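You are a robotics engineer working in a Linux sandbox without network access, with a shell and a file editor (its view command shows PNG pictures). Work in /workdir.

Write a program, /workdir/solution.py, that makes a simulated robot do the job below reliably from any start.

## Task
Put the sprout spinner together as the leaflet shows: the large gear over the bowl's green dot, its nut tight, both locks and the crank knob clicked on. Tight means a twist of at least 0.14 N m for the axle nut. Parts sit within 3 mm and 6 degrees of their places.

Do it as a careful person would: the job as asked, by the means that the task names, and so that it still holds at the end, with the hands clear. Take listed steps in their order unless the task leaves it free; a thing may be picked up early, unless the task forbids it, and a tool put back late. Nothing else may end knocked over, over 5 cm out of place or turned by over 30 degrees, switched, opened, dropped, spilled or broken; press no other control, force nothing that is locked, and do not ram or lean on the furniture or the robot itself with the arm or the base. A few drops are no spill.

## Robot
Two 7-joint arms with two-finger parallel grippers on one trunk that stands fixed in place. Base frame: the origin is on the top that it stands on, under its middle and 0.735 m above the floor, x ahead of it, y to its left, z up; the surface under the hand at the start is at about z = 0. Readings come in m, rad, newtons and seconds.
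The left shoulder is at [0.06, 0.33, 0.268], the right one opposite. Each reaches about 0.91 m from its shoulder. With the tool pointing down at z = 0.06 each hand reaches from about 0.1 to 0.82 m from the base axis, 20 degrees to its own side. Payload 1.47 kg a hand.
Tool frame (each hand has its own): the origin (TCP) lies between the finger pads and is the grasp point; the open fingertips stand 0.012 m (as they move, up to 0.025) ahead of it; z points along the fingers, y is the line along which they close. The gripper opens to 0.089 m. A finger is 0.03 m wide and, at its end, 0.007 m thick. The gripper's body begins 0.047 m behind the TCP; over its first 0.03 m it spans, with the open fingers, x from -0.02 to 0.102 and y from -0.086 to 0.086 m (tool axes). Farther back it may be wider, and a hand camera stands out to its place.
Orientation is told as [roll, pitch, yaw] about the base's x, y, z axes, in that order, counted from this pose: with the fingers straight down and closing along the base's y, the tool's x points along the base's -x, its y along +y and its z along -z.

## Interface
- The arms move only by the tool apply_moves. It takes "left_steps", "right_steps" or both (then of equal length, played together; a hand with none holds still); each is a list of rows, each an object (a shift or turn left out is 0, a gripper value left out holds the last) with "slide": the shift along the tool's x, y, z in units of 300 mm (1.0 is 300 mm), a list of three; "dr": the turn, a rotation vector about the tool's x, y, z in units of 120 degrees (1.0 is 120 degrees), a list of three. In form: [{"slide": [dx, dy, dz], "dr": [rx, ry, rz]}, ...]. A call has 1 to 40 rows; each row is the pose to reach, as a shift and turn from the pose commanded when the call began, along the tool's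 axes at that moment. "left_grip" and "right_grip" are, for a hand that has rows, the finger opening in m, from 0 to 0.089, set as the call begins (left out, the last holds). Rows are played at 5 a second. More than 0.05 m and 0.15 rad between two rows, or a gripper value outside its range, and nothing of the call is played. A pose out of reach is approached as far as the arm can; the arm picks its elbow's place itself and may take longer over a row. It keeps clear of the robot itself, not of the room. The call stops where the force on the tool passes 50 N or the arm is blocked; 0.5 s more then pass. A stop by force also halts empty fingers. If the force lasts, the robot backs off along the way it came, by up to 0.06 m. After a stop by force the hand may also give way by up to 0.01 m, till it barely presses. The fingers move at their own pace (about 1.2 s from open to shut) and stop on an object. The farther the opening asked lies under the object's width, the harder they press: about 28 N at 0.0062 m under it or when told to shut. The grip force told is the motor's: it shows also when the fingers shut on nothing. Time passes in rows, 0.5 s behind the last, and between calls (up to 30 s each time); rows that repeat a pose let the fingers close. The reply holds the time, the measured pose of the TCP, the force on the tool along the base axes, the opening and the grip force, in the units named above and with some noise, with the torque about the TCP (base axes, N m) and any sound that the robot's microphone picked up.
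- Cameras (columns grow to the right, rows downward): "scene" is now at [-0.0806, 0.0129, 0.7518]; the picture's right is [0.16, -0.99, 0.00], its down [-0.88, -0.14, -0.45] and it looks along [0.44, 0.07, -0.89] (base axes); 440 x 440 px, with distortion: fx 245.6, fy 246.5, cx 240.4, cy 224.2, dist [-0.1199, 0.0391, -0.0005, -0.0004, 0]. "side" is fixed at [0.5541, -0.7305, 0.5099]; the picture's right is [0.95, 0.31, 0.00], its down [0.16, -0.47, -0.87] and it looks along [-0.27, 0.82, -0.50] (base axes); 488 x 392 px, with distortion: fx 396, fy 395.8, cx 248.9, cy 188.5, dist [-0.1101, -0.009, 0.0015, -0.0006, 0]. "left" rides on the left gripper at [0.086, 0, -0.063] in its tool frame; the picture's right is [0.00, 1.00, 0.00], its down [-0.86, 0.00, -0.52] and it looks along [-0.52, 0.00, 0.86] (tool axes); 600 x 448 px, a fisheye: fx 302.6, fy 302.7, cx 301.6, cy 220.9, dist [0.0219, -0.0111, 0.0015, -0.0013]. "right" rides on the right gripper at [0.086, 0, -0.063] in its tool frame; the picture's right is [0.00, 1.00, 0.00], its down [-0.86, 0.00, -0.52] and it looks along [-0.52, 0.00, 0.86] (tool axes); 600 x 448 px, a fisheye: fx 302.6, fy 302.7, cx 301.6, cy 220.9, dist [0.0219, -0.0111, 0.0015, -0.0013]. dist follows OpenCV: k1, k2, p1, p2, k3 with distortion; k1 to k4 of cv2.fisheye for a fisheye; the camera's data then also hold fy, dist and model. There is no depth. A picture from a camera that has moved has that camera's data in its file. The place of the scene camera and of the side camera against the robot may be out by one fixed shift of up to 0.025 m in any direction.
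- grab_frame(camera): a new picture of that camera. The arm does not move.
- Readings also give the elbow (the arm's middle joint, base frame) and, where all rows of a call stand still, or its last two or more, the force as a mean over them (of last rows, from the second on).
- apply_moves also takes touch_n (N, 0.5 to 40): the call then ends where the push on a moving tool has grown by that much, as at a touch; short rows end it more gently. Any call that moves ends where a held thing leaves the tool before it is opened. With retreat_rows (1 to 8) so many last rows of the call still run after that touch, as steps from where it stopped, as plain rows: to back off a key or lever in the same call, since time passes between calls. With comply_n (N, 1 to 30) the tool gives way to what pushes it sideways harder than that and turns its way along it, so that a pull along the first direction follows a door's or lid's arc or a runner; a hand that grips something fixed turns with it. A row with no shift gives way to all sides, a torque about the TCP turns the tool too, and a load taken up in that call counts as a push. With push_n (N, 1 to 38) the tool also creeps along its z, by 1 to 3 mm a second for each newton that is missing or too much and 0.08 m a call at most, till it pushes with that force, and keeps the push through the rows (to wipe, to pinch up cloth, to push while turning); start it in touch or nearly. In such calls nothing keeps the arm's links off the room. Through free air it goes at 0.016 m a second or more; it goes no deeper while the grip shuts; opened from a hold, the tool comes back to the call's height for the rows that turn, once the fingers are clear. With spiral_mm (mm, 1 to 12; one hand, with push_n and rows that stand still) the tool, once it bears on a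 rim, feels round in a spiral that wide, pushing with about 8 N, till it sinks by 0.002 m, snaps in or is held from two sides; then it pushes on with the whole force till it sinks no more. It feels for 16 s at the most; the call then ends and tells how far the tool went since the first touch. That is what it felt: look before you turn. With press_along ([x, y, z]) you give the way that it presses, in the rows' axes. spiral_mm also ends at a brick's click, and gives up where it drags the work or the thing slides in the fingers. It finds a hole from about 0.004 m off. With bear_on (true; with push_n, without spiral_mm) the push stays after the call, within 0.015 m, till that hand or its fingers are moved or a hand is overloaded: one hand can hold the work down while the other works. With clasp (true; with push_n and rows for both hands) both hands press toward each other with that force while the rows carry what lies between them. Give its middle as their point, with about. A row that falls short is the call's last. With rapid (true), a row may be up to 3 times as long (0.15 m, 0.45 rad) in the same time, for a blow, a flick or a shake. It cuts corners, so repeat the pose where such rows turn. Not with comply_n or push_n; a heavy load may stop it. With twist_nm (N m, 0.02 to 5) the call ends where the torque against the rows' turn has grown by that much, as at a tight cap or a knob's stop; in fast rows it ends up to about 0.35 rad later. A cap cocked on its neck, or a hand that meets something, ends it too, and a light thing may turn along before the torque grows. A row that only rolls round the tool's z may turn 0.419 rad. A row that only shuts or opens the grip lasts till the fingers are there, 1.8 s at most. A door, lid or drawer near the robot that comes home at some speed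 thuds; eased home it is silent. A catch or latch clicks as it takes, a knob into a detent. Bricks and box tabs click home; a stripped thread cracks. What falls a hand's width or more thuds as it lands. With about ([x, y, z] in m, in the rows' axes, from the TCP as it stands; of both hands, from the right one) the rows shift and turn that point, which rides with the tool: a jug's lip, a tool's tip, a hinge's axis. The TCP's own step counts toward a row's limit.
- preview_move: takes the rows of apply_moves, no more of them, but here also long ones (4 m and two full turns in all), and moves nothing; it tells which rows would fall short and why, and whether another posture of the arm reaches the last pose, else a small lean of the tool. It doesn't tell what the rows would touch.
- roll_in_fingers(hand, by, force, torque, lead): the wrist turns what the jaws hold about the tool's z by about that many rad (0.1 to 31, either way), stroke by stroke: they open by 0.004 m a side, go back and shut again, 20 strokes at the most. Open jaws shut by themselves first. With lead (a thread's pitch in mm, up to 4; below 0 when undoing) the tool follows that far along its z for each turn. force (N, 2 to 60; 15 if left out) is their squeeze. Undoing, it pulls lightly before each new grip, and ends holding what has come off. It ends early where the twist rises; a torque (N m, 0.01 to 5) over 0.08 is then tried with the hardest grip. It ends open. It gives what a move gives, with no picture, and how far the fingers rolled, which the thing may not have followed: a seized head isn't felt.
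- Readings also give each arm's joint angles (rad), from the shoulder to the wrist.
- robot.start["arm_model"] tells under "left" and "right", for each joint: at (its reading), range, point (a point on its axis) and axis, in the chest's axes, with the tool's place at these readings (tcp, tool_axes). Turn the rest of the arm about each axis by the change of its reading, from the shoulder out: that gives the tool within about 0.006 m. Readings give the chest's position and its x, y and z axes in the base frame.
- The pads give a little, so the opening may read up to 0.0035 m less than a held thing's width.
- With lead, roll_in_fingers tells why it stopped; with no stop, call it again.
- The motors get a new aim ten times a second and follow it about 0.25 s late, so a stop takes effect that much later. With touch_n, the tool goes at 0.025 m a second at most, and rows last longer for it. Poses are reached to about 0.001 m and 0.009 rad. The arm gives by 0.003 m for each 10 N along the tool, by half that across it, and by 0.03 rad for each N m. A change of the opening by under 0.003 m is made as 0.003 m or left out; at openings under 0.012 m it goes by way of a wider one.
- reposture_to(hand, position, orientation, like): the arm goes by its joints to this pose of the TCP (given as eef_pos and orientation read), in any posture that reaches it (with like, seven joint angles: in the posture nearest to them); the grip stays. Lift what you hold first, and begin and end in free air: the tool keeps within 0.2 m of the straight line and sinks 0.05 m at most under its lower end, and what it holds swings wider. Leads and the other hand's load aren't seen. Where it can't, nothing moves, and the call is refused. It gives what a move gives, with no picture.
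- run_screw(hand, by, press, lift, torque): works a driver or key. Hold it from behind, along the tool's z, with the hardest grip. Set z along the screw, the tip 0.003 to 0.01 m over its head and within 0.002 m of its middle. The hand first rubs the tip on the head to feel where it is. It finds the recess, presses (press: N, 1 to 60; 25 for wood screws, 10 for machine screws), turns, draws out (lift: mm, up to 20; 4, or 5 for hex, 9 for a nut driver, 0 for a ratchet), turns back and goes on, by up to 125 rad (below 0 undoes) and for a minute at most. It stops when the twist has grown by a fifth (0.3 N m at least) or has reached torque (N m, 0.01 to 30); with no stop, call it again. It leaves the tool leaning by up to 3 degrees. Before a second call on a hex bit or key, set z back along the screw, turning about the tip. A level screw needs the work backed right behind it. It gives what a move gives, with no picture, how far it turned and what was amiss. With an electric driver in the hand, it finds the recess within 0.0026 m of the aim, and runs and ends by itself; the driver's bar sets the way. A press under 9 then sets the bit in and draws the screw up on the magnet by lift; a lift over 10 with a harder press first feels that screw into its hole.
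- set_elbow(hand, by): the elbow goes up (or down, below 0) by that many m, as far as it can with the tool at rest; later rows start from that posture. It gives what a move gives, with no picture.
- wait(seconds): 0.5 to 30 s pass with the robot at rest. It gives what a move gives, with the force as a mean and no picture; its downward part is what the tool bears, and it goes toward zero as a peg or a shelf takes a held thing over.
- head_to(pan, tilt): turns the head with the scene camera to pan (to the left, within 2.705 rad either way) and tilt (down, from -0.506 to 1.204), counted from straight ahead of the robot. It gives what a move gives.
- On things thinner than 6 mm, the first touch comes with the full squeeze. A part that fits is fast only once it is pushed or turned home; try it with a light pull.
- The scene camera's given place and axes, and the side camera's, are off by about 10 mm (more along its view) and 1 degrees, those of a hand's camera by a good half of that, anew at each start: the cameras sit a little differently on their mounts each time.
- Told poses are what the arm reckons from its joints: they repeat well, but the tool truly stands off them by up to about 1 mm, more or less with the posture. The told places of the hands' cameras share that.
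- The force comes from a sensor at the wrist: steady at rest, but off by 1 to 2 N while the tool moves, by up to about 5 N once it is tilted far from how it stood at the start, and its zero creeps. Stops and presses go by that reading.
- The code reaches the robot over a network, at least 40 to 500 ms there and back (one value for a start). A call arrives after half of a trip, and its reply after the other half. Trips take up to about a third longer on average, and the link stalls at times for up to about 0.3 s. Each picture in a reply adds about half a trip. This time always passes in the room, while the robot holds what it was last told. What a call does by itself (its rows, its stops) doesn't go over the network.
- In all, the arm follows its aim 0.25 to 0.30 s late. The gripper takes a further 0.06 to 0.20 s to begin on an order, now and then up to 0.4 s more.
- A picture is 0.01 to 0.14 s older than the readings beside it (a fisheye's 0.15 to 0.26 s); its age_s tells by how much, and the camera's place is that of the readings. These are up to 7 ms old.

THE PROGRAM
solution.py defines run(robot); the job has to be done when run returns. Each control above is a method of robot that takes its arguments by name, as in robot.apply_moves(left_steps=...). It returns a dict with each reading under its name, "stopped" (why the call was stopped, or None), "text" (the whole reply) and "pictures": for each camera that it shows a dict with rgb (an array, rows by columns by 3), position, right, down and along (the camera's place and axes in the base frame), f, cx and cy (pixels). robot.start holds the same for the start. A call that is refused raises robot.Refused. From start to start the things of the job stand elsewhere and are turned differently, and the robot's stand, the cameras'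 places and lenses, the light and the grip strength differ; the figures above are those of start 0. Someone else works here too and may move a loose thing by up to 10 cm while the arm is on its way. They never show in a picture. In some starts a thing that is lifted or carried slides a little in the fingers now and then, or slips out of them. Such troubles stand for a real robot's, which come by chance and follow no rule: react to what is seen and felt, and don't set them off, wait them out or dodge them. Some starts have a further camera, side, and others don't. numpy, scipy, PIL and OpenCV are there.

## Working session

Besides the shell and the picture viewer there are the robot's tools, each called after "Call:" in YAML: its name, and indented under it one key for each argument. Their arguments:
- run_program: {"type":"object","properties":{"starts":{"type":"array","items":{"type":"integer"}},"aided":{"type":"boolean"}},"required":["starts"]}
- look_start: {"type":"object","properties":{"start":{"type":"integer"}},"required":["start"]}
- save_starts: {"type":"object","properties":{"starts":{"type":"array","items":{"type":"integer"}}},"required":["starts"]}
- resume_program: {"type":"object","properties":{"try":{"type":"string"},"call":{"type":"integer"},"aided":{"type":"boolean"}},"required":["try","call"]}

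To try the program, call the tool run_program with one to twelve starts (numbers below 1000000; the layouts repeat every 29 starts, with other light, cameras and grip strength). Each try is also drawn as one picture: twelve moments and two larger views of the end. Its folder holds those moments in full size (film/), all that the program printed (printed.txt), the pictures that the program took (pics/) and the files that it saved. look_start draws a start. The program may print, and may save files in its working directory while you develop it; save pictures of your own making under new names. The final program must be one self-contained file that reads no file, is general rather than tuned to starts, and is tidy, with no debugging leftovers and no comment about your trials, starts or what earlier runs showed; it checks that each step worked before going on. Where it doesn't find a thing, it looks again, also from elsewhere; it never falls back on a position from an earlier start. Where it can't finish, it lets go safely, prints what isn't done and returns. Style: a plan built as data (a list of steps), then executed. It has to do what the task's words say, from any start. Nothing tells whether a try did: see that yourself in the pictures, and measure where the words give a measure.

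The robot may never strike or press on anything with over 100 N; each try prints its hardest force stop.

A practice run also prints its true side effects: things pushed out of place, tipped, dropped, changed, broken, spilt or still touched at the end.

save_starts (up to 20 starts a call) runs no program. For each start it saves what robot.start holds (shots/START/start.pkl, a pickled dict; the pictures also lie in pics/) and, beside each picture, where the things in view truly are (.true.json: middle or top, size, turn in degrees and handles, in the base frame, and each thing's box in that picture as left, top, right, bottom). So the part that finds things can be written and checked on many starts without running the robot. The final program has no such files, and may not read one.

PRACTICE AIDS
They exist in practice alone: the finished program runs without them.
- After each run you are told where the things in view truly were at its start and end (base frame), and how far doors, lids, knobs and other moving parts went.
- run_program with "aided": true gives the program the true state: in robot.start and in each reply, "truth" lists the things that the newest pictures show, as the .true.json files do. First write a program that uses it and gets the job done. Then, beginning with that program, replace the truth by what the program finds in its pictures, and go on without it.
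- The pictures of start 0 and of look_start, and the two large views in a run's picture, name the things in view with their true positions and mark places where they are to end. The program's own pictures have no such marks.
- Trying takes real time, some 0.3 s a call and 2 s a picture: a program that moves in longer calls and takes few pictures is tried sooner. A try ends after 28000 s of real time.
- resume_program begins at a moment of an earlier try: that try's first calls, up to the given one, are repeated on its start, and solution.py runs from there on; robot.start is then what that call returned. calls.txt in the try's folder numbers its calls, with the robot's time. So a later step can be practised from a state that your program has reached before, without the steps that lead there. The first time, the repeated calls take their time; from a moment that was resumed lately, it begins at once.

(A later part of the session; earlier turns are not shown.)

```bash
cd /workdir; cat dev/src/50_fitting.py dev/src/55_finding.py dev/src/60_room.py
```

```text
# ---------------------------------------------------------------- fitting shapes to pictures

PROFILE_STEP = 0.5
VIEW_PLAY = 0.5 * MM
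COARSE, FINE = (10, 7, 5), (3, 2, 2, 1.5)


def solid_outline(solid, eye):
    """Points on a solid's outline as seen from the eye, and the stretch of outline that each stands for."""
    rims, outs = solid.rims
    facing = dot(outs + Z * (solid.r[0] - solid.r[1]) / (solid.z[1] - solid.z[0]), eye - rims[0])
    points, stretches = [], []
    for rim, end_shows in zip(rims, (eye[2] < rims[0, 0, 2], eye[2] > rims[1, 0, 2])):
        on_outline = (facing > 0) != end_shows
        points.append(rim[on_outline])
        stretches.append((np.roll(rim, -1, 0) - np.roll(rim, 1, 0))[on_outline] / 2)
    count = math.ceil(math.sqrt(solid.z[1] - solid.z[0]))
    for i in np.flatnonzero((facing > 0) != np.roll(facing > 0, 1)):
        low, high = rims[:, i] + (rims[:, i - 1] - rims[:, i]) * facing[i] / (facing[i] - facing[i - 1])
        points.append(low + (high - low) * (np.arange(count)[:, None] + 0.5) / count)
        stretches.append(np.tile((high - low) / count, (count, 1)))
    return np.concatenate(points), np.concatenate(stretches)


class Edges:
    """Where a part at a given pose should show edges in a view, and where the picture has them.

    A wide search takes only the outline. A narrow one adds the rings, with real teeth in place of a gear's outline.
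    """

    def __init__(self, kind, T, view, reach):
        eye = carry(inverse(T), view.eye)
        rings = [ring for ring in kind.rings if reach <= 4 and (
            not ring.teeth or reach <= 3 and unit(eye - ring.centre)[2] * (1 if ring.z else -1) > 0.45)]
        solids = kind.solids[any(ring.teeth for ring in rings):]
        pieces = [(*solid_outline(s, eye), s.rims[0].mean((0, 1)), True) for s in solids]
        pieces += [(*ring.outline, ring.centre, False) for ring in rings]
        points, stretches = (np.concatenate([piece[i] for piece in pieces]) for i in (0, 1))
        centres, outer = (np.repeat([piece[i] for piece in pieces], [len(piece[0]) for piece in pieces], 0) for i in (2, 3))
        uv, ahead, inside = view.project(carry(T, np.stack([points, points + 0.01 * stretches, centres])))
        normal = unit((ahead - uv)[:, ::-1] * [1, -1])
        normal *= np.where(dot(normal, uv - inside) < 0, -1, 1)[:, None]
        shows = sample(view.silhouette(kind.solids, T), uv + 2 * normal) == 0
        shows[~outer] = kind.shows(points[~outer], eye)
        keep = shows & (sample(view.seen, uv) > 0.99)
        self.view, self.points = view, carry(T, points[keep])
        self.uv, self.normal, self.outer = uv[keep], normal[keep], outer[keep]
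        self.pixels, self.expected = 100 * length(ahead - uv)[keep], 100 * length(ahead - uv)[shows].sum()
        self.teeth = bool(kind.teeth)
        self.colour = view.colour(kind.colour, round(4 * MM * view.scale(place_of(T))) * self.teeth)

    def evidence(self, contrast, step):
        """How much like the part's edge it is, if the picture has this contrast and its colour ends this much."""
        sharp = contrast / (contrast + 0.12)
        return np.where(self.outer[:, None], 0.8 * step if self.teeth else sharp * (0.35 + 0.9 * np.maximum(step, -0.3)), sharp)

    def slid(self, shifts, blur):
        """The evidence for all edges together, within `blur` pixels, after each of these shifts in the picture."""
        inner, outer = (self.uv[:, None] + side * blur * self.normal[:, None] + shifts for side in (-1, 1))
        a, b = sample(self.view.smooth, inner), sample(self.view.smooth, outer)
        contrast = length(a - b) / ((a + b).mean(-1) + 60)
        return self.pixels @ self.evidence(contrast, sample(self.colour, inner) - sample(self.colour, outer))

    def search(self, reach):
        along = np.arange(-reach - 3, reach + 3.01, PROFILE_STEP)
        uv = self.uv[:, None] + along[:, None] * self.normal[:, None]
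        aside = self.normal[:, None, ::-1] * [1, -1]
        rgb = sum(sample(self.view.smooth, uv + k * aside) for k in (-1.2, 0, 1.2)) / 3
        slope = length(rgb[:, 7:-5] - rgb[:, 5:-7]) / (rgb.mean((1, 2))[:, None] + 30)
        step = -ndimage.gaussian_filter1d(sample(self.colour, uv), 3, axis=1, order=1)[:, 6:-6] * 8
        signal = np.where(self.outer[:, None] & self.teeth, step, slope)
        evidence = self.evidence(slope, step) * (signal >= ndimage.maximum_filter1d(signal, 3, axis=1))
        along, rows = along[6:-6], np.arange(len(uv))
        best = np.clip(np.argmax(evidence * np.exp(-0.5 * (along / reach) ** 2), 1), 1, len(along) - 2)
        before, peak, after = (signal[rows, best + k] for k in (-1, 0, 1))
        between = np.clip(0.5 * (after - before) / np.maximum(2 * peak - before - after, 1e-6), -1, 1)
        self.offset = along[best] + PROFILE_STEP * between
        self.strength = np.maximum(evidence[rows, best], 0)
        self.match = self.strength * np.exp(-0.5 * (self.offset / 1.2) ** 2)

    def gradient(self):
        """Pixels that each edge point moves outward for each metre that it moves along the base axes."""
        moved = self.view.project(self.points + 1e-5 * np.eye(3)[:, None])
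        return dot(moved - self.uv, self.normal).T / 1e-5


@dataclass
class Fit:
    pose: np.ndarray
    quality: float = 0.0
    share_seen: float = 0.0


def slack(across, up=0.0, tilt=0.0, yaw=0.0):
    """How far a guess may be off, in millimetres and degrees."""
    return np.array([across * MM, across * MM, up * MM, tilt * DEG, tilt * DEG, yaw * DEG]) + 1e-6


def fit(kind, guess, views, leeway, reaches=COARSE + FINE, axes=np.eye(3), camera=None):
    """Moves a part from the guess, within a leeway along and about `axes`, till its edges lie on those in the views.

    `reaches` are the pixels searched in each round. A `camera`, if given, has its mount fitted too. Each of several
    views may see the part shifted a little, since the arms stand slightly off their told poses.
    """
    pivot, count = carry(guess, kind.middle), len(views)
    play = VIEW_PLAY * (0.4 if camera else 1) if count > 1 else 1e-6
    prior = block_diag(axes, axes, np.eye(6 + 3 * count)) / np.r_[leeway, [4 * MM] * 3, [0.01] * 3, [play] * 3 * count]
    prior = prior @ prior.T
    state, result = np.r_[np.zeros(6), untwist(camera.mount) if camera else np.zeros(6), np.zeros(3 * count)], Fit(guess)
    for reach in reaches:
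        edges = [Edges(kind, shift(own) @ result.pose, view, reach) for view, own in zip(views, state[12:].reshape(-1, 3))]
        found = [e for e in edges if len(e.points)]
        if not found:
            return Fit(guess)
        jacobian = []
        for e in found:
            e.search(reach)
            g, lens = e.gradient(), e.view.frame[:3, :3]
            part = np.c_[g, np.cross(e.points - carry(result.pose, kind.middle), g)]
            mount = -np.c_[g @ lens, np.cross(e.points - e.view.eye, g) @ lens]
            jacobian.append(np.hstack([part, mount * (e.view.camera is camera), *(g * (other is e) for other in edges)]))
        jacobian = np.concatenate(jacobian)
        offset, strength, pixels, match = (np.concatenate([getattr(e, name) for e in found])
                                           for name in ('offset', 'strength', 'pixels', 'match'))
        change = np.zeros(len(state))
        for spread in (reach, reach / 2.5, reach / 5):
            weight = strength ** 2 * pixels / 3 / (1 + ((offset - jacobian @ change) / spread) ** 2)
            change = np.linalg.solve(jacobian.T * weight @ jacobian + prior, jacobian.T * weight @ offset - prior @ state)
        state += change
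        if camera:
            camera.mount = twist(state[6:12])
        result = Fit(about(pivot, twist(state[:6])) @ guess, match @ pixels / pixels.sum(),
                     pixels.sum() / sum(e.expected for e in edges))
    return result


def scan(kind, guesses, views, step, reach=4):
    """Slides each guess over the table, by up to eight steps, and gives the pose whose edges suit the pictures best."""
    offsets = step * np.array([(x, y, 0) for x in range(-8, 9) for y in range(-8, 9) if math.hypot(x, y) <= 8])
    best = Fit(guesses[0])
    for T in guesses:
        middle, evidence, pixels = carry(T, kind.middle), np.zeros(len(offsets)), 1
        for view in views:
            edges = Edges(kind, T, view, reach)
            if len(edges.points):
                shifts = view.project(middle + offsets) - view.project(middle)
                evidence += edges.slid(shifts, max(0.8 * step * view.scale(middle), 1))
                pixels += edges.pixels.sum()
        if evidence.max() / pixels > best.quality:
            best = Fit(shift(offsets[evidence.argmax()]) @ T, evidence.max() / pixels)
    return best.pose


def spot_evidence(view, colour, centre, radius):
    """How much a spot stands out from most of what lies round it, the more so if it is a gap in the given colour."""
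    rings = view.project(centre) + np.array([0.35, 1.9])[:, None, None] * heading(circle(12))[:, :2] * radius * view.scale(centre)
    (inner, outer), (gap, around) = sample(view.smooth, rings), sample(view.colour(colour), rings)
    contrast = np.percentile(length(np.log((inner.mean(0) + 20) / (outer + 20))), 35)
    return view.sees(centre)[0] * (contrast + (1 - gap.mean()) * np.percentile(around, 35))


def mark_evidence(kind, T, views):
    """The turns of a part that look alike but for its marks, and how well the marks show for each."""
    options = T @ spin(Z, circle(kind.teeth or 2))
    return options, np.array([sum(spot_evidence(view, kind.colour, carry(option, mark[:3]), mark[3])
                                  for view in views for mark in np.array(kind.marks) * MM) for option in options])


def turned_to_ears(kind, T, views):
    angles = circle(180)
    points = carry(T, 0.093 * heading(angles) + Z * kind.rings[0].z * MM)
    colour = sum(sample(view.colour(kind.colour) * view.seen, view.project(points)) for view in views)
    colour = ndimage.gaussian_filter1d(colour, 2, mode='wrap')
    return T @ spin(Z, angles[np.argmax(colour * np.roll(colour, 90))])
# ---------------------------------------------------------------- finding parts

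SEARCH_CELL = 0.004
BOARD_TOP = 0.01


def search_grid(low, high, z):
    xs, ys = (np.arange(a, b, SEARCH_CELL) for a, b in zip(low[:2], high[:2]))
    return np.stack(np.broadcast_arrays(xs[:, None], ys, z), -1)


def disk_mean(image, inner, outer):
    """The mean of a map on the search grid over a ring round each cell."""
    steps = np.arange(-math.ceil(outer / SEARCH_CELL), math.ceil(outer / SEARCH_CELL) + 1) * SEARCH_CELL
    radii = np.hypot(steps[:, None], steps)
    kernel = ((radii >= inner) & (radii <= outer)).astype(np.float32)
    return cv2.filter2D(image, -1, kernel / kernel.sum(), borderType=cv2.BORDER_CONSTANT)


def sightings(kind, views, low, high, height=None):
    """Places that show a patch of the part's colour and size on bare table, as (likeness, place), the best first."""
    grid = search_grid(low, high, height or (0.015 if kind.height < 0.05 else 0.8 * kind.height))
    outside = kind.extent + 3 * MM if kind.small else kind.radius + 0.01
    total, weights = 0, 0
    for view in views:
        uv = view.project(grid)
        visible = sample(view.seen, uv)
        own, bare = (sample(view.colour(name), uv) * visible for name in (kind.colour, 'bare'))
        seen, seen_around = disk_mean(visible, 0, 0.85 * kind.radius), disk_mean(visible, outside, outside + 0.012) + 1e-3
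        inside = disk_mean(own, 0, 0.85 * kind.radius) / np.maximum(seen, 0.5)
        own, bare = (disk_mean(share, outside, outside + 0.012) / seen_around for share in (own, bare))
        weight = seen * (0.4 / length(grid - view.eye)) ** 4
        total += weight * inside * (1 - own) * (0.15 + 0.85 * bare ** 2)
        weights += weight
    likeness = ndimage.gaussian_filter(total / (weights + 0.05), 0.7)
    peaks = (likeness == ndimage.maximum_filter(likeness, round(2 * kind.extent / SEARCH_CELL))) & (likeness > 0.03)
    return sorted(zip(likeness[peaks], grid[peaks]), key=lambda sighting: -sighting[0])


def find_boards(views, low, high):
    grid = search_grid(low, high, BOARD_TOP)
    total, weights = 0, 0
    for view in views:
        uv = view.project(grid)
        board, wood, seen = (sample(image, uv) for image in (view.colour('board'), view.colour('wood'), view.seen))
        weight = seen * (0.4 / length(grid - view.eye)) ** 4
        total, weights = total + weight * board, weights + weight * np.maximum(wood + board, 0.6)
    patches = cv2.morphologyEx(np.uint8(total / (weights + 0.02) > 0.5), cv2.MORPH_OPEN, disk(2))
    boards = []
    for outline in cv2.findContours(cv2.morphologyEx(patches, cv2.MORPH_CLOSE, disk(8)), cv2.RETR_EXTERNAL,
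                                    cv2.CHAIN_APPROX_SIMPLE)[0]:
        if cv2.contourArea(outline) * SEARCH_CELL ** 2 > 0.02:
            centre, size, angle = cv2.minAreaRect(outline[..., ::-1].copy())
            shape = rod(0, BOARD_TOP / MM, 0.5, core=tuple((np.array(size) + 1) * SEARCH_CELL / MM / 2))
            boards.append(Thing(Kind('board', 'board', (shape,)),
                                pose(turn(Z, angle * DEG), np.r_[low[:2] + np.array(centre) * SEARCH_CELL, 0])))
    return boards


def board_distance(boards, places):
    """How far places lie outside the nearest board; less than zero on one."""
    distance = np.full(np.shape(places)[:-1], np.inf)
    for board in boards:
        shape = board.kind.solids[0]
        beyond = abs(carry(inverse(board.pose), places)[..., :2]) - np.array(shape.core) * MM
        distance = np.minimum(distance, length(np.maximum(beyond, 0)) + np.minimum(beyond.max(-1), 0))
    return distance


def ground_at(boards, places):
    return BOARD_TOP * (board_distance(boards, places) < 0)


def resting_pose(kind, R, place, ground):
    """The part, turned by R, with its middle over the place and its lowest point on the ground."""
    T = pose(R, place - R @ kind.middle)
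    return shift(Z * (ground - Thing(kind, T).bottom)) @ T


def attitude(tilt, azimuth):
    return turn(Z, azimuth) @ turn(Y, tilt)


def implausibility(kind, T, boards):
    """From 0 to 1: how far a pose is from lying on the table, on a board, or over the edge of one."""
    skin = carry(T, kind.skin[:, :3])
    outside = board_distance(boards, skin)
    sunk = (BOARD_TOP * (outside < -4 * MM) - skin[:, 2]).max()
    afloat = (skin[:, 2] - BOARD_TOP * (outside < 4 * MM)).min()
    leaning = abs(tilt_of(T) / DEG - np.array([0, 180, *kind.lying])).min() * (abs(outside).min() > 4 * MM)
    return max(ramp(sunk, 1 * MM, 3.5 * MM), ramp(afloat, 1.5 * MM, 7 * MM), 0.7 * ramp(leaning, 8, 25))


def coverage(kind, T, view):
    """The share of a part's outline that is filled with its colour."""
    shape = view.silhouette(kind.solids, T) * view.seen
    return (view.colour(kind.colour) * shape).sum() / (shape.sum() + 30)


def refine(kind, T, views, leeway, rough=True):
    """A close fit from a rough or a near one, with the part turned the right way about its axis."""
    if kind.eared and rough:
        T = turned_to_ears(kind, T, views)
    if kind is not LARGE_GEAR:
        T = fit(kind, T, views, leeway, (8, 6, 4) if rough and not kind.small else (4, 4)).pose
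    if kind.teeth:
        T = scan(kind, T @ spin(Z, circle(5) / kind.teeth), views, 0.8 * MM, 3)
    found = fit(kind, T, views, leeway, (3, *FINE))
    if kind.marks:
        options, evidence = mark_evidence(kind, found.pose, views)
        found.pose = options[evidence.argmax()]
    found.quality *= 0.5 + 0.5 * ramp(max(coverage(kind, found.pose, view) for view in views), 0.2, 0.6)
    found.quality *= ramp(found.share_seen, 0.1, 0.6)
    return found


def rough_poses(kind, place, views, boards):
    """The likeliest poses of a part near a place, for each way in which it might lie, and whether it leans."""
    step = (1.2 if kind.small else 2.5) * MM

    def best(tilts, azimuths, ground):
        return scan(kind, [resting_pose(kind, attitude(tilt * DEG, azimuth), place, ground)
                           for tilt in tilts for azimuth in azimuths], views, step)

    if kind is BOWL:
        yield best([0], [0], 0), False
        return
    by_edge = abs(board_distance(boards, place)) < kind.extent + 0.012
    for ground in (0, BOARD_TOP) if by_edge else (ground_at(boards, place),):
        level = [best([tilt], [0], ground) for tilt in (0, 180)]
        for tilt in kind.lying:
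            lying = best([tilt], circle(24), ground)
            level += [lying, best([tilt], [angle_about(Z, -X, axis_of(lying))], ground)]
        yield from itertools.product(level, (False, True))
    if by_edge and kind.small:
        yield from ((best(tilts, circle(12), 0), True) for tilts in ((25, 45), (135, 155), (75,), (105,)))
    elif by_edge:
        away = circle(24)[np.argmax(board_distance(boards, place + 0.01 * heading(circle(24))))]
        yield from ((best([math.degrees(BOARD_TOP / (span * kind.radius))], [away], 0), True) for span in (1.1, 1.7))


def recognise(kind, place, views, boards):
    """The best fit of a part near a place. Its quality also counts how well the part would be supported."""
    fits = []
    for guess, leaning in rough_poses(kind, place, views, boards):
        fits.append(refine(kind, guess, views, slack(3, 3 * leaning, 10 * leaning, 10)))
        fits[-1].quality *= (1 - 0.12 * leaning) * (1 - 0.4 * implausibility(kind, fits[-1].pose, boards))
    return max(fits, key=lambda found: found.quality)


def recognise_aloft(kind, centre, views):
    """The best fit of a part that may lie in any way in or on the spinner, from two views or more."""
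    seen = [sighting for height in np.arange(0.04, 0.135, 0.006)
            for sighting in sightings(kind, views, centre - 0.12, centre + 0.12, height)[:1]]
    places = [place for _, place in sorted(seen, key=lambda sighting: -sighting[0])[:2 if kind.small else 8:1 if kind.small else 3]]
    tilts = [0, 45, 135, 180, *kind.lying] if kind.small else [0, 12, 25, 40]
    guesses = [scan(kind, [shift(place) @ pose(attitude(tilt * DEG, azimuth)) @ shift(-kind.middle)
                           for azimuth in circle(16 if tilt % 180 else 1)], views, (1.2 if kind.small else 2.5) * MM)
               for place in places for tilt in tilts]
    return max([refine(kind, guess, views, slack(3, 5, 12, 10)) for guess in guesses] + [Fit(pose())],
               key=lambda found: found.quality)


def hole_evidence(kind, T, views):
    """Above zero where the ends in view show the bore at the part's foot, below zero where at its top."""
    evidence = 0
    for view, (end, outward) in itertools.product(views, ((0, -1), (kind.height, 1))):
        facing = outward * unit(carry(inverse(T), view.eye) - end * Z)[2]
        rings = [carry(T, end * Z + radius * heading(circle(16))) for radius in (1.5 * MM, 3 * MM, 6.3 * MM)]
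        if facing > 0.45 and view.sees(rings[2]).all():
            light = np.log(sample(view.smooth, view.project(np.array(rings)))[..., 0] + 8)
            darker = np.median(light[2]) - np.percentile(light[:2], 30)
            evidence -= outward * facing * np.clip(darker / 0.25 - 1, -1, 1)
    return evidence
# ---------------------------------------------------------------- the room

CELL = 0.01
CORNER = np.array([-0.5, -1.2, 0])
GROUND = np.moveaxis(np.indices((140, 240, 1))[..., 0], 0, -1) * CELL + CORNER
WORK_STRIP = GROUND[(abs(GROUND[..., 0] - 0.3) < 0.2) & (abs(GROUND[..., 1]) < 0.7)]
ROBOT_HALF_WIDTH = 0.465
TALLEST = 0.29
FAR = 0.08

FLANGE = Kind('flange', 'white', (rod(0, 14, 67),))
POLE = Kind('pole', 'black', (rod(0, 130, 50), rod(50, 130, 1, core=(110, 28)), rod(130, 800, 35, 120, at=(-20, 0))))
POLE_BALLS = np.array([(0, 0, z, 50) for z in range(10, 400, 40)] + [(x, 0, 90, 48) for x in (-90, -45, 45, 90)]) * MM


def cell_of(points):
    return (points - CORNER) / CELL


def bare_ground(view, things):
    """For each cell of the ground, whether the view has it in sight, and whether it shows table or a known thing."""
    known = sum(view.silhouette(thing.kind.solids + thing.kind.metal, thing.pose, 6) for thing in things) > 0
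    uv = view.project(GROUND)
    seen = sample(view.seen, uv) > 0.99
    return seen, seen & (sample(np.maximum(view.colour('bare'), known), uv) > 0.4)


def main_patches(mask):
    patches, _ = ndimage.label(mask)
    sizes = np.bincount(patches.ravel())
    return mask & (sizes > 0.2 * sizes[1:].max(initial=0))[patches]


class Room:
    """What stands on and round the table besides the known things, carved out along the lines of sight to bare table.

    Walls are taken to rise wherever the table ends, less a `margin`.
    """

    def __init__(self, views, things, margin):
        seen, bare = zip(*(bare_ground(view, things) for view in views))
        table = ndimage.binary_opening(ndimage.binary_closing(2 * np.sum(bare, 0) > np.sum(seen, 0)), iterations=2)
        self.table = main_patches(table & (GROUND[..., 0] > 0.05))
        if not self.table.any():
            raise Trouble('the table is not in view')
        raised = ndimage.binary_opening(~self.table & (GROUND[..., 0] > 0.14), np.ones((5, 5)))
        heights = TALLEST * ndimage.binary_dilation(raised, mask=~self.table, iterations=3)
        for view, mask in zip(views, bare):
            landings = (mask & self.table).astype(np.float32)
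            for z in np.arange(0.02, min(TALLEST, view.eye[2] - 0.05), 0.02):
                landing = view.eye + (GROUND + z * Z - view.eye) * view.eye[2] / (view.eye[2] - z)
                heights = np.where(sample(landings, cell_of(landing)[..., 1::-1]) > 0.99, np.minimum(heights, z), heights)
        self.heights = np.where(self.within_walls(margin), ndimage.grey_closing(ndimage.grey_opening(heights, 2), 3), 1.0)
        levels = np.arange(0, TALLEST + 0.2, CELL)
        self.field = (ndimage.distance_transform_edt(self.heights[..., None] <= levels) - 0.5) * CELL

    def within_walls(self, margin):
        x, y = GROUND[..., 0], GROUND[..., 1]
        hull = cv2.fillConvexPoly(np.zeros(x.shape, np.uint8), cv2.convexHull(np.int32(np.argwhere(self.table)[:, ::-1])), 1)
        hull[x[:, 0] < 0.35] = hull[abs(x[:, 0] - 0.25) < 0.1].any(0)
        return (cv2.erode(hull, disk(margin / CELL)) > 0) | (abs(y) < ROBOT_HALF_WIDTH) & (x < 0.5)

    def distance(self, points):
        return ndimage.map_coordinates(self.field, np.moveaxis(cell_of(points), -1, 0), order=1, mode='nearest')
```

```bash
cd /workdir; cat dev/src/70_motion.py dev/src/75_grips.py
```

```text
# ---------------------------------------------------------------- moving the arms

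ROW_STEP, ROW_SWING = 0.04, 0.11
GOOD_CLEARANCE, LEAST_CLEARANCE = 0.025, 0.01


def apart(a, b):
    """The least distance between two sets of balls."""
    between = length(a[..., :, None, :3] - b[..., None, :, :3]) - a[..., :, None, 3] - b[..., None, :, 3]
    return between.min((-1, -2))


def tightness(clearance, least, good):
    """A cost from 0 at a good clearance to 1 at the least that will do, and infinite below that."""
    return np.where(clearance < least, np.inf, ramp(clearance, good, least))


def screened(options, *tests):
    """The sum of the costs that the tests give, each test seeing only the options that are still possible."""
    cost = np.zeros(len(options))
    for test in tests:
        possible = np.isfinite(cost)
        if possible.any():
            cost[possible] += test(options[possible])
    return cost


def joint_path(stops):
    return np.concatenate([np.linspace(a, b, math.ceil(abs(b - a).max() / 0.04), endpoint=False)
                           for a, b in zip(stops, stops[1:])] + [stops[-1:]])


class Link:
    """The robot's controls, its latest readings, and how many parts it has heard click on and not pop off again."""

    def __init__(self, robot):
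        self.robot, self.reading, self.clicks = robot, robot.start, 0

    def call(self, control, **arguments):
        try:
            reply = getattr(self.robot, control)(**arguments)
        except self.robot.Refused as refusal:
            raise Blocked(f'{control} was refused: {refusal}') from refusal
        if control != 'grab_frame':
            self.reading = reply
        sounds = ' '.join(re.findall(r'heard:(.*)', reply['text']))
        self.clicks = max(self.clicks + bool(re.search('snap|click', sounds)) - ('pop' in sounds), 0)
        return reply


class Arm:
    """One arm with its gripper and camera.

    `load` is the thing it holds, `hold` that thing's pose in the tool, and `grip` the tool pose on it that was planned.
    """

    def __init__(self, name, link):
        start = link.reading
        self.name, self.link = name, link
        self.chain = Chain(start['arm_model'][name], start['chest position'], start['chest axes'])
        self.base = self.chain.shoulder * [1, 1, 0]
        self.camera = Camera()
        self.lens = inverse(self.tool) @ told_frame(start['pictures'][name])
        self.load = self.hold = self.grip = None
        self.force_at_rest = 0.0

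    def read(self, what):
        return np.array(self.link.reading[f'{self.name}_{what}'])

    @property
    def q(self):
        return self.read('joint angles')

    @property
    def gap(self):
        return float(np.clip(self.read('finger_gap'), 0, WIDEST))

    @property
    def tool(self):
        turned = Rotation.from_euler('xyz', self.read('orientation')).as_matrix()
        return pose(turned @ FINGERS_DOWN, self.read('eef_pos') + self.camera.offset)

    def hand(self):
        """Balls that fill the hand and what it holds, in the tool frame."""
        held = [moved_balls(self.hold, self.load.kind.skin[::3])] if self.load else []
        return np.concatenate([hand_balls(self.gap)] + held)

    def bulk(self, q):
        """A few balls that fill the whole arm and what it holds."""
        held = [[*carry(self.hold, self.load.kind.middle), self.load.kind.extent]] if self.load else []
        return np.concatenate([*self.chain.balls(q), moved_balls(self.chain.forward(q), np.array([*HAND_BULK, *held]))], -2)

    def command(self, control, **arguments):
        reply = self.link.call(control, **arguments)
        if self.load:
            thing, thing.pose = self.load, self.tool @ self.hold
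            if self.gap < thing.kind.band.width * MM - 5 * MM:
                self.load, thing.pose, thing.fallen = None, shift(-thing.bottom * Z) @ thing.pose, True
                raise Trouble(f'the {thing.kind.name} slipped out of the fingers')
        return reply

    def play(self, poses, grip=None, **options):
        """Takes the tool through the poses, a row for each."""
        if grip is not None:
            options[f'{self.name}_grip'] = float(grip)
        ways = [untwist(inverse(self.tool) @ T).round(6) for T in poses]
        rows = [{'slide': (way[:3] / 0.3).tolist(), 'dr': (way[3:] / (120 * DEG)).tolist()} for way in ways]
        return self.command('apply_moves', **{f'{self.name}_steps': rows}, **options)

    def go(self, target, step=ROW_STEP, swing=ROW_SWING, rest=1, **options):
        """Moves the tool in a straight line. The elbow drifts meanwhile, so this is for short ways."""
        return self.play(line(self.tool, target, step, swing) + [target] * rest, **options)

    def settle(self, target):
        """Takes up what the tool is still off a pose, and notes the force reading in free air."""
        for _ in range(2):
            if self.miss(target) > 0.6 * MM:
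                self.go(target)
        self.force_at_rest = self.read('contact_force')[2]

    def feel_to(self, target, step, force):
        """Moves straight to a pose in rows of a given length, and tells whether a touch ended the move."""
        poses = line(self.tool, target, step, 0.02) + [target]
        return any(self.play(poses[i:i + 40], touch_n=force)['stopped'] for i in range(0, len(poses), 40))

    def press(self, force, poses=None, lean=np.zeros(3), **options):
        """Pushes downward with a force, on the spot or while going through some poses."""
        return self.play(poses or [self.tool] * 6, push_n=float(np.clip(force + self.force_at_rest, 1, 38)),
                         press_along=(unit(lean - Z) @ self.tool[:3, :3]).tolist(), **options)

    def swing_to(self, q, target):
        """Moves the joints evenly to a posture, in legs along which the tool stays near the straight line."""
        tcp = place_of(self.chain.forward(np.linspace(self.q, q, 9)))
        if length(tcp - np.linspace(tcp[0], tcp[-1], 9)).max() > 0.12 or min(tcp[[0, -1], 2]) - tcp[:, 2].min() > 0.03:
            halfway = (self.q + q) / 2
            self.swing_to(halfway, self.chain.forward(halfway))
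            return self.swing_to(q, target)
        reply = self.command('reposture_to', hand=self.name, position=(place_of(target) - self.camera.offset).tolist(),
                             orientation=euler_angles(target[:3, :3] @ FINGERS_DOWN), like=q.tolist())
        if reply['stopped'] or self.miss(target) > 8 * MM:
            raise Blocked(f'the {self.name} arm was stopped on its way: {reply["stopped"]}')

    def follow(self, stops, target=None):
        for q in stops[1:-1]:
            if min(abs(q - self.q).max(), abs(q - stops[-1]).max()) > 0.03:
                self.swing_to(q, self.chain.forward(q))
        self.swing_to(stops[-1], self.chain.forward(stops[-1]) if target is None else target)

    def miss(self, target):
        """How far the tool stands off a pose, a turn counting by what it does 0.05 m away."""
        way = untwist(inverse(self.tool) @ target)
        return length(way[:3]) + 0.05 * length(way[3:])

    def set_fingers(self, gap):
        return self.play([self.tool], grip=gap)

    def facing(self, target, distance, azimuth, pitch):
        """The tool poses that put the target in the middle of the hand camera's picture."""
        R = turn(Z, azimuth) @ turn(Y, pitch) @ FINGERS_DOWN
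        return pose(R, target - R @ carry(self.lens, distance * Z)).reshape(-1, 4, 4)

    def raised(self, q, height):
        tool = self.chain.forward(q)
        above = q if tool[2, 3] >= height else self.chain.posture(shift(Z * (height - tool[2, 3])) @ tool)
        return above if above is not None and abs(above - q).max() < 1.5 else None

    def resting(self, azimuth, radius, height, like):
        """A posture with the fingers down and the last joint as in `like`."""
        q = self.chain.posture(pose(turn(Z, math.pi) @ FINGERS_DOWN, self.base + radius * X + height * Z))
        return np.r_[q[0] + azimuth * self.chain.axis[0, 2], q[1:6], like[6]]

    def routes(self, goal):
        """Lists of postures that lead to the goal, the plainest first."""
        start, middle = self.q, (self.q + goal) / 2
        ends = [angle_about(Z, X, place_of(self.chain.forward(q)) - self.base) for q in (start, goal)]
        detours = [[]] + [[self.resting(np.mean(ends), *via, middle)] for via in ((0.42, 0.3), (0.32, 0.36))]
        detours += [[self.resting(azimuth, *via, q) for azimuth, q in zip(ends, (start, goal))]
                    for via in ((0.42, 0.3), (0.55, 0.33), (0.3, 0.3))]
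        for detour in detours:
            for leave, arrive in ((0, 0), (0.18, 0), (0, 0.18), (0.18, 0.18), (0.25, 0.25), (0.33, 0.33)):
                stops = [start, self.raised(start, leave), *detour, self.raised(goal, arrive), goal]
                if all(q is not None for q in stops):
                    yield stops


class Workspace:
    """Both arms and all that they must keep clear of."""

    def __init__(self, robot):
        self.link = Link(robot)
        self.arms = [Arm(name, self.link) for name in ('left', 'right')]
        self.fixtures = [Thing(POLE, pose())] + [Thing(FLANGE, shift(arm.base)) for arm in self.arms]
        self.columns = np.concatenate([arm.chain.column for arm in self.arms])
        self.boards, self.parts, self.room = [], [], None
        self.mounted, self.overview, self.setbacks, self.empty_places = [], [], [], []
        self.start_balls, self.dice = self.robot_balls(), np.random.default_rng(0)

    @property
    def loose(self):
        return [thing for thing in self.parts if thing not in self.mounted]

    @property
    def clicks_wanted(self):
        return sum(thing.kind in CLICKING for thing in self.mounted)

    def mounted_part(self, kind):
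        return next(thing for thing in self.mounted if thing.kind is kind)

    def on_spinner(self, thing):
        return bool(self.mounted) and thing.middle[2] > 0.03 and length((thing.middle - self.mounted[0].middle)[:2]) < 0.115

    def other(self, arm):
        return self.arms[arm is self.arms[0]]

    def robot_balls(self):
        return np.concatenate([self.columns, POLE_BALLS] + [group for arm in self.arms for group in (
            [[*arm.base, 0.06]], *arm.chain.balls(arm.q), moved_balls(arm.tool, hand_balls(arm.gap)))])

    def clearance(self, balls, ignore=(), far=FAR):
        """How far sets of balls stay from the table and all that stands on it, up to `far`."""
        points, radii = balls[..., :3].reshape(-1, 3), balls[..., 3].ravel()
        distance, reach = np.minimum(points[:, 2], self.room.distance(points)), radii.max() + far
        low, high = points.min(0) - reach, points.max(0) + reach
        for thing in self.fixtures + self.boards + self.parts:
            lowest, highest = thing.box
            if thing not in ignore and (lowest < high).all() and (highest > low).all():
                near = np.flatnonzero(points[:, 2] - radii < highest[2] + far)
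                near = near[length(points[near] - np.clip(points[near], lowest, highest)) < radii[near] + far]
                distance[near] = np.minimum(distance[near], thing.kind.distance(carry(inverse(thing.pose), points[near])))
        return np.minimum((distance - radii).reshape(balls.shape[:-1]).min(-1), far)

    def arm_clearance(self, arm, q, gap):
        """How far an arm stays from the room, from both columns and from itself."""
        inner, outer = arm.chain.balls(q)
        hand = moved_balls(arm.chain.forward(q), hand_balls(gap)[::2])
        other = self.other(arm).chain
        shoulder = np.r_[other.column, [[*other.shoulder, 0.08]]]
        return np.min([self.clearance(outer, [arm.load]), apart(outer, shoulder), apart(hand, shoulder),
                       apart(hand, arm.chain.column), apart(hand, inner)], 0)

    def posture_clearance(self, arm, q):
        hand = moved_balls(arm.chain.forward(q), arm.hand())
        return np.minimum(self.clearance(hand, [arm.load]), self.arm_clearance(arm, q, arm.gap))

    def route_clearance(self, arm, stops, avoid=None):
        """The least clearance along a route, leaving aside the stretches that just lead out of a tight end."""
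        path = joint_path(stops)
        clearance = self.posture_clearance(arm, path)
        if avoid is not None:
            clearance = np.minimum(clearance, apart(arm.bulk(path), avoid))
        tcp = place_of(arm.chain.forward(path))
        eased = np.min([clearance[end] - 2 * MM + 0.15 * length(tcp - tcp[end]) for end in (0, -1)], 0)
        return clearance[clearance < eased].min(initial=FAR)

    def free_routes(self, arm, goal, avoid=None):
        """The plain routes with good clearance, then those with just enough, and then roundabout ones."""
        tight = []
        for stops in arm.routes(goal):
            clearance = self.route_clearance(arm, stops, avoid)
            if clearance > GOOD_CLEARANCE:
                yield stops
            elif clearance > LEAST_CLEARANCE:
                tight.append((-clearance, len(tight), stops))
        yield from (stops for _, _, stops in sorted(tight))
        detours = [[arm.q, *vias, goal] for vias in itertools.product(*(self.ways_out(arm, q, avoid) for q in (arm.q, goal)))]
        for stops in sorted(detours, key=lambda stops: abs(np.diff(stops, axis=0)).max(1).sum())[:80]:
            if self.route_clearance(arm, stops, avoid) > LEAST_CLEARANCE:
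                yield stops

    def ways_out(self, arm, end, avoid):
        """Some roomy postures, picked at random, to which there is a free way from a given one."""
        spread = np.linspace(0.15, 1.2, 300)[:, None] * [1, 1, 0, 1, 1, 1, 0.5]
        q = end + spread * self.dice.normal(size=spread.shape)
        q = q[np.isfinite(arm.chain.strain(q))]
        q = q[self.posture_clearance(arm, q) > 0.045]
        return [via for via in q[::1 + len(q) // 40] if self.route_clearance(arm, [end, via], avoid) > LEAST_CLEARANCE]

    def make_way(self, idle, swept):
        """Parks the idle arm where the working one, sweeping through these balls, will not come."""
        if apart(idle.bulk(idle.q), swept) > 0.04:
            return True
        working, side = self.other(idle), np.sign(idle.base[1])
        spots = np.array([idle.resting(side * azimuth * DEG, radius, height, idle.q) for azimuth in range(-30, 110, 15)
                          for radius, height in ((0.3, 0.36), (0.42, 0.36), (0.3, 0.55))])
        room = apart(idle.bulk(spots), swept)
        merit = np.minimum(room, 0.2) - 0.04 * abs(spots - idle.q).max(1)
        good = np.flatnonzero((room > 5 * MM) & (self.posture_clearance(idle, spots) > GOOD_CLEARANCE))
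        for q in spots[good[np.argsort(-merit[good])][:4]]:
            for stops in self.free_routes(idle, q, working.bulk(working.q)):
                idle.follow(stops)
                return True
        return False

    def travel(self, arm, target, then=()):
        """Takes an arm to a tool pose, with room to go on to the poses `then`. A pose that it fails at is remembered."""
        self.setbacks.append((arm, target))
        goal, *onward = arm.chain.postures(np.array([target, *then]))
        if not np.isfinite([goal, *onward]).all():
            raise Blocked(f'the {arm.name} arm does not reach there')
        for stops in itertools.islice(self.free_routes(arm, goal), 4):
            swept = arm.bulk(np.array([*joint_path(stops)[::3], goal, *onward])).reshape(-1, 4)
            if self.make_way(self.other(arm), swept):
                arm.follow(stops, target)
                self.setbacks.pop()
                return
        raise Blocked(f'the {arm.name} arm has no free way')

    def misgivings(self, arm, tools):
        """A cost for tool poses that resemble those at which the arm has failed."""
        cost = np.zeros(len(tools))
        for _, failed in filter(lambda setback: setback[0] is arm, self.setbacks):
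            cost += 3 * np.exp(-(length(place_of(tools - failed)) / 0.1) ** 2 - ((tools - failed)[:, :3, :3] ** 2).sum((1, 2)))
        return cost

    def effort(self, arm, tools):
        """A cost for bringing the arm to each of these tool poses; infinite where it cannot be there."""
        def posture_cost(q):
            return 0.25 * abs(q - arm.q).max(1) + 2 * tightness(self.posture_clearance(arm, q), LEAST_CLEARANCE, 0.04)

        return screened(arm.chain.postures(tools), arm.chain.strain, posture_cost)

    def reach_best(self, options, then=lambda tool: []):
        """Takes an arm to the cheapest that it can get to of some tool poses, given as (arm, poses, costs)."""
        choices = [(arm, tools, costs + self.effort(arm, tools)) for arm, tools, costs in options]
        for _ in range(4):
            ranked = [(arm, tools, costs + self.misgivings(arm, tools)) for arm, tools, costs in choices]
            arm, tools, costs = min(ranked, key=lambda choice: choice[2].min())
            if np.isfinite(costs.min()):
                with contextlib.suppress(Blocked):
                    self.travel(arm, tools[costs.argmin()], then(tools[costs.argmin()]))
                    return arm
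        raise Blocked('no arm gets to where it is needed')

    def snap(self, arm):
        picture = self.link.call('grab_frame', camera=arm.name)['pictures'][arm.name]
        return View(picture, arm.camera, self.robot_balls())
# ---------------------------------------------------------------- planning grips

BACK_OFF, LIFT = 0.065, 0.05
RELAY_COST = 4.0
TOPPLING = 115 * DEG


def shut(kind):
    return kind.band.width * MM


def ajar(kind):
    return min(shut(kind) + 12 * MM, WIDEST)


def leaning_grips(kind, lean):
    """The best grips with the tool at one lean to the part's axis, for several heights of the fingertips above what
    the part stands or lies on. Each is a tool pose in the part's frame and a cost for how poorly it holds."""
    contact = np.linspace([*kind.band.at, kind.band.z[0]], [*kind.band.at, kind.band.z[1]], 41) * MM
    tip, R = fingertip(shut(kind)), turn(Y, lean) @ FINGERS_DOWN
    aside, depth = np.array(list(itertools.product(np.arange(-14, 14.1), np.arange(0, 12, 0.5)))).T * MM
    tools = pose(R, contact[20] - apply(R, aside[:, None] * X + (tip - depth)[:, None] * Z))
    x, _, z = np.moveaxis(carry(inverse(tools), contact), -1, 0)
    inset = np.min([PAD_HALF_WIDTH - abs(x), tip - z, z - tip + PAD_LENGTH], 0)
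    held = ramp(inset, 0, 5 * MM).mean(1) * length(contact[-1] - contact[0])
    cost = np.where(held > 1.2 * MM, 7 * MM / (held + 1e-9), np.inf) + 25 * abs(aside)
    way_in = np.concatenate([finger_balls(ajar(kind)) - [0, 0, back, 0] for back in np.linspace(0, BACK_OFF, 9)])
    for balls, least, good in ((finger_balls(shut(kind)), -1, -0.9), (way_in, 1, 2.5), (np.array(BODY) * MM, 8, 15)):
        cost += tightness((kind.distance(carry(tools, balls[:, :3])) - balls[:, 3]).min(1), least * MM, good * MM)
    corners = carry(tools, np.array([[side * PAD_HALF_WIDTH, 0, tip] for side in (-1, 1)]))
    standing = (corners[..., 2] if math.cos(lean) > 0 else kind.height - corners[..., 2]).min(1)
    lying = kind.radius - (corners[..., 0] * np.sign(R[0, 2])).max(1)
    choices = [np.where((standing > a * MM) & (lying > b * MM), cost, np.inf)
               for a in (-np.inf, 1.6, 2.6, 4.5) for b in (-np.inf, 1.6, 3)]
    return [(tools[i], cost[i]) for i in sorted({choice.argmin() for choice in choices if np.isfinite(choice.min())})]


@functools.cache
def grips(kind):
    leans = np.arange(-180, 180, 15) if kind.small else np.arange(-52.5, 53, 7.5)
    tools, costs = map(np.array, zip(*(grip for lean in leans for grip in leaning_grips(kind, lean * DEG))))
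    if kind.eared:
        return np.concatenate([tools, about(np.r_[kind.band.at, 0] * MM, spin(Z, math.pi)) @ tools]), np.tile(costs, 2)
    return tools, costs


def alike(kind, T):
    """The poses of a part that are as good as this one for taking hold of it."""
    if kind is LARGE_GEAR:
        return T @ spin(Z, circle(kind.teeth))
    return T[None] if kind.eared else squared(T) @ spin(Z, circle(24))


def hand_cost(space, thing, tools):
    """A cost for how little room a hand has to shut on a thing at these tool poses, and to come and go."""
    fingers = np.concatenate([finger_balls(shut(thing.kind)), finger_balls(ajar(thing.kind))])
    way_in = np.concatenate([finger_balls(ajar(thing.kind))[::2] - [0, 0, back, 0] for back in (0.012, 0.03, BACK_OFF)])
    body = np.concatenate([np.array(BODY) * MM - [0, 0, back, 0] for back in (0, BACK_OFF)])

    def over_table(poses):
        balls = np.concatenate([finger_balls(ajar(thing.kind)), body[:len(BODY)]])
        return np.where((poses[:, 2, :3] @ balls[:, :3].T + poses[:, 2, 3:] > balls[:, 3]).all(1), 0, np.inf)

    def room_for(balls, least, good):
        return lambda poses: tightness(space.clearance(moved_balls(poses, balls), [thing], good), least, good)

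    return screened(tools, over_table, room_for(body, 8 * MM, 22 * MM), room_for(fingers, MM, 3 * MM),
                    room_for(way_in, 2 * MM, 6 * MM))


def arm_cost(space, arm, gap, tools, detours):
    """A cost for how hard it is for an arm to be at these tool poses, and to go from there to each of their detours."""
    def cramp(q):
        return 2 * tightness(space.arm_clearance(arm, q, gap), LEAST_CLEARANCE, 0.04)

    q = arm.chain.postures(tools)
    cost = screened(q, arm.chain.strain, cramp)
    for detour in detours:
        possible = np.isfinite(cost)
        if possible.any():
            there = arm.chain.postures(detour(tools[possible]))
            jump = np.where(abs(there - q[possible]).max(1) < 1.2, 0, np.inf)
            cost[possible] += jump + 0.3 * screened(there, arm.chain.strain, cramp)
    return cost + space.misgivings(arm, backed(tools))


def backed(tools):
    return tools @ shift(-BACK_OFF * Z)


@dataclass
class Site:
    """A pose in which a part is to be taken or put down.

    `lift` is how far straight above it the part is carried, `sweep` how far it is turned to and fro there, and
    `upright` whether the tool has to be along the part's axis.
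    """
    pose: np.ndarray
    lift: float = LIFT
    sweep: float = 0.0
    upright: bool = False

    def costs(self, space, thing, arms, tools):
        """For each of the arms, a cost for holding the thing here at each of these tool poses."""
        turns = [about(place_of(self.pose), spin(Z, side * self.sweep)) for side in (-1, 1) if self.sweep]

        def along_axis(poses):
            off = length(carry(inverse(poses), place_of(self.pose) + np.outer([0, 0.04], Z))[..., :2]).max(1)
            return np.where(off < 3 * MM, 0, np.inf) if self.upright else 0.6 * np.arccos(np.clip(-poses[:, 2, 2], -1, 1))

        hand = screened(tools, along_axis, *[lambda poses, motion=motion: hand_cost(space, thing, motion @ poses) / (1 + len(turns))
                                            for motion in [pose(), *turns]])
        detours = [backed] + [motion.__matmul__ for motion in [shift(self.lift * Z), *turns]]
        costs, possible = np.tile(hand, (len(arms), 1)), np.isfinite(hand)
        for arm, cost in zip(arms, costs):
            cost[possible] += arm_cost(space, arm, ajar(thing.kind), tools[possible], detours) if possible.any() else 0
        return costs

    def table(self, space, thing):
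        """For each arm and each of the part's grips, the least cost here and the tool pose that has it."""
        tools = alike(thing.kind, self.pose)[:, None] @ grips(thing.kind)[0]
        costs = self.costs(space, thing, space.arms, tools.reshape(-1, 4, 4)).reshape(2, *tools.shape[:2])
        return costs.min(1), tools[costs.argmin(1), np.arange(tools.shape[1])]


def free_spots(space, thing):
    """Level places with room for a thing and the hand round it: one near the thing, and one that both arms reach well."""
    places = GROUND[(abs(GROUND[..., 0] - 0.32) < 0.14) & (abs(GROUND[..., 1]) < 0.6)]
    places = places[abs(board_distance(space.boards, places)) > thing.kind.extent + 0.012]
    room = np.min([space.room.distance(places + 0.02 * Z)] + [
        length((places - other.middle)[:, :2]) - other.kind.extent
        for other in space.parts + space.fixtures[1:] if other is not thing], 0) - thing.kind.extent
    reach = np.array([abs(length(places - arm.base) - 0.38) for arm in space.arms])
    spots = []
    for remoteness in (reach.min(0) + 0.5 * length(places - thing.middle), reach.max(0)):
        cost = 0.25 * tightness(room, 0.015, 0.08) + remoteness
        if np.isfinite(cost.min(initial=np.inf)):
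            spots.append(places[cost.argmin()])
    return [spot + ground_at(space.boards, spot) * Z for spot in spots]


def resting_sites(space, thing):
    """Ways to put a thing down for a new grip. One that is upside down can be tipped so that it settles on its side."""
    kind = thing.kind
    attitudes = [turn(Z, yaw) for yaw in circle(8 if kind.eared else 1) if kind is not KNOB]
    tilts = [tilt * DEG for tilt in kind.lying[:1]] + [TOPPLING] * (kind in (LOCK, NUT, KNOB) and tilt_of(thing.pose) > TOPPLING)
    attitudes += [attitude(tilt, azimuth) for tilt in tilts for azimuth in circle(8)]
    return [Site(resting_pose(kind, R, spot * [1, 1, 0], spot[2])) for spot in free_spots(space, thing) for R in attitudes]


def present_site(space, thing):
    """The site where a thing is now, with a lift that takes it clear of the spinner if it is on or in that."""
    return Site(thing.pose, max(0.135 - thing.bottom, 0.03) if space.on_spinner(thing) else LIFT)


def next_move(space, thing, seat):
    """The first move of the cheapest way to the seat: the arm, its tool pose on the thing, and the site to take it to."""
    hold_cost = grips(thing.kind)[1]
    (here, tools), there = present_site(space, thing).table(space, thing), seat.table(space, thing)[0]
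    sites, onward = [seat], [there]
    if (here + hold_cost + there).min() > RELAY_COST + (hold_cost + there).min() + 2:
        rests = resting_sites(space, thing)
        tables = np.array([site.table(space, thing)[0] for site in rests]).reshape(-1, *there.shape)
        to_go = (tables + hold_cost + there).min((1, 2)) + RELAY_COST
        between = (tables[:, None] + hold_cost + tables).min((2, 3)) + RELAY_COST
        for _ in range(2):
            to_go = np.minimum(to_go, (between + to_go).min(1, initial=np.inf))
        sites, onward = sites + rests, onward + list(tables + to_go[:, None, None])
    total = here + hold_cost + np.array(onward)
    if not np.isfinite(total.min()):
        raise Trouble(f'no grip on the {thing.kind.name} leads to its seat')
    site, arm, grip = np.unravel_index(total.argmin(), total.shape)
    return space.arms[arm], tools[arm, grip], sites[site]
```

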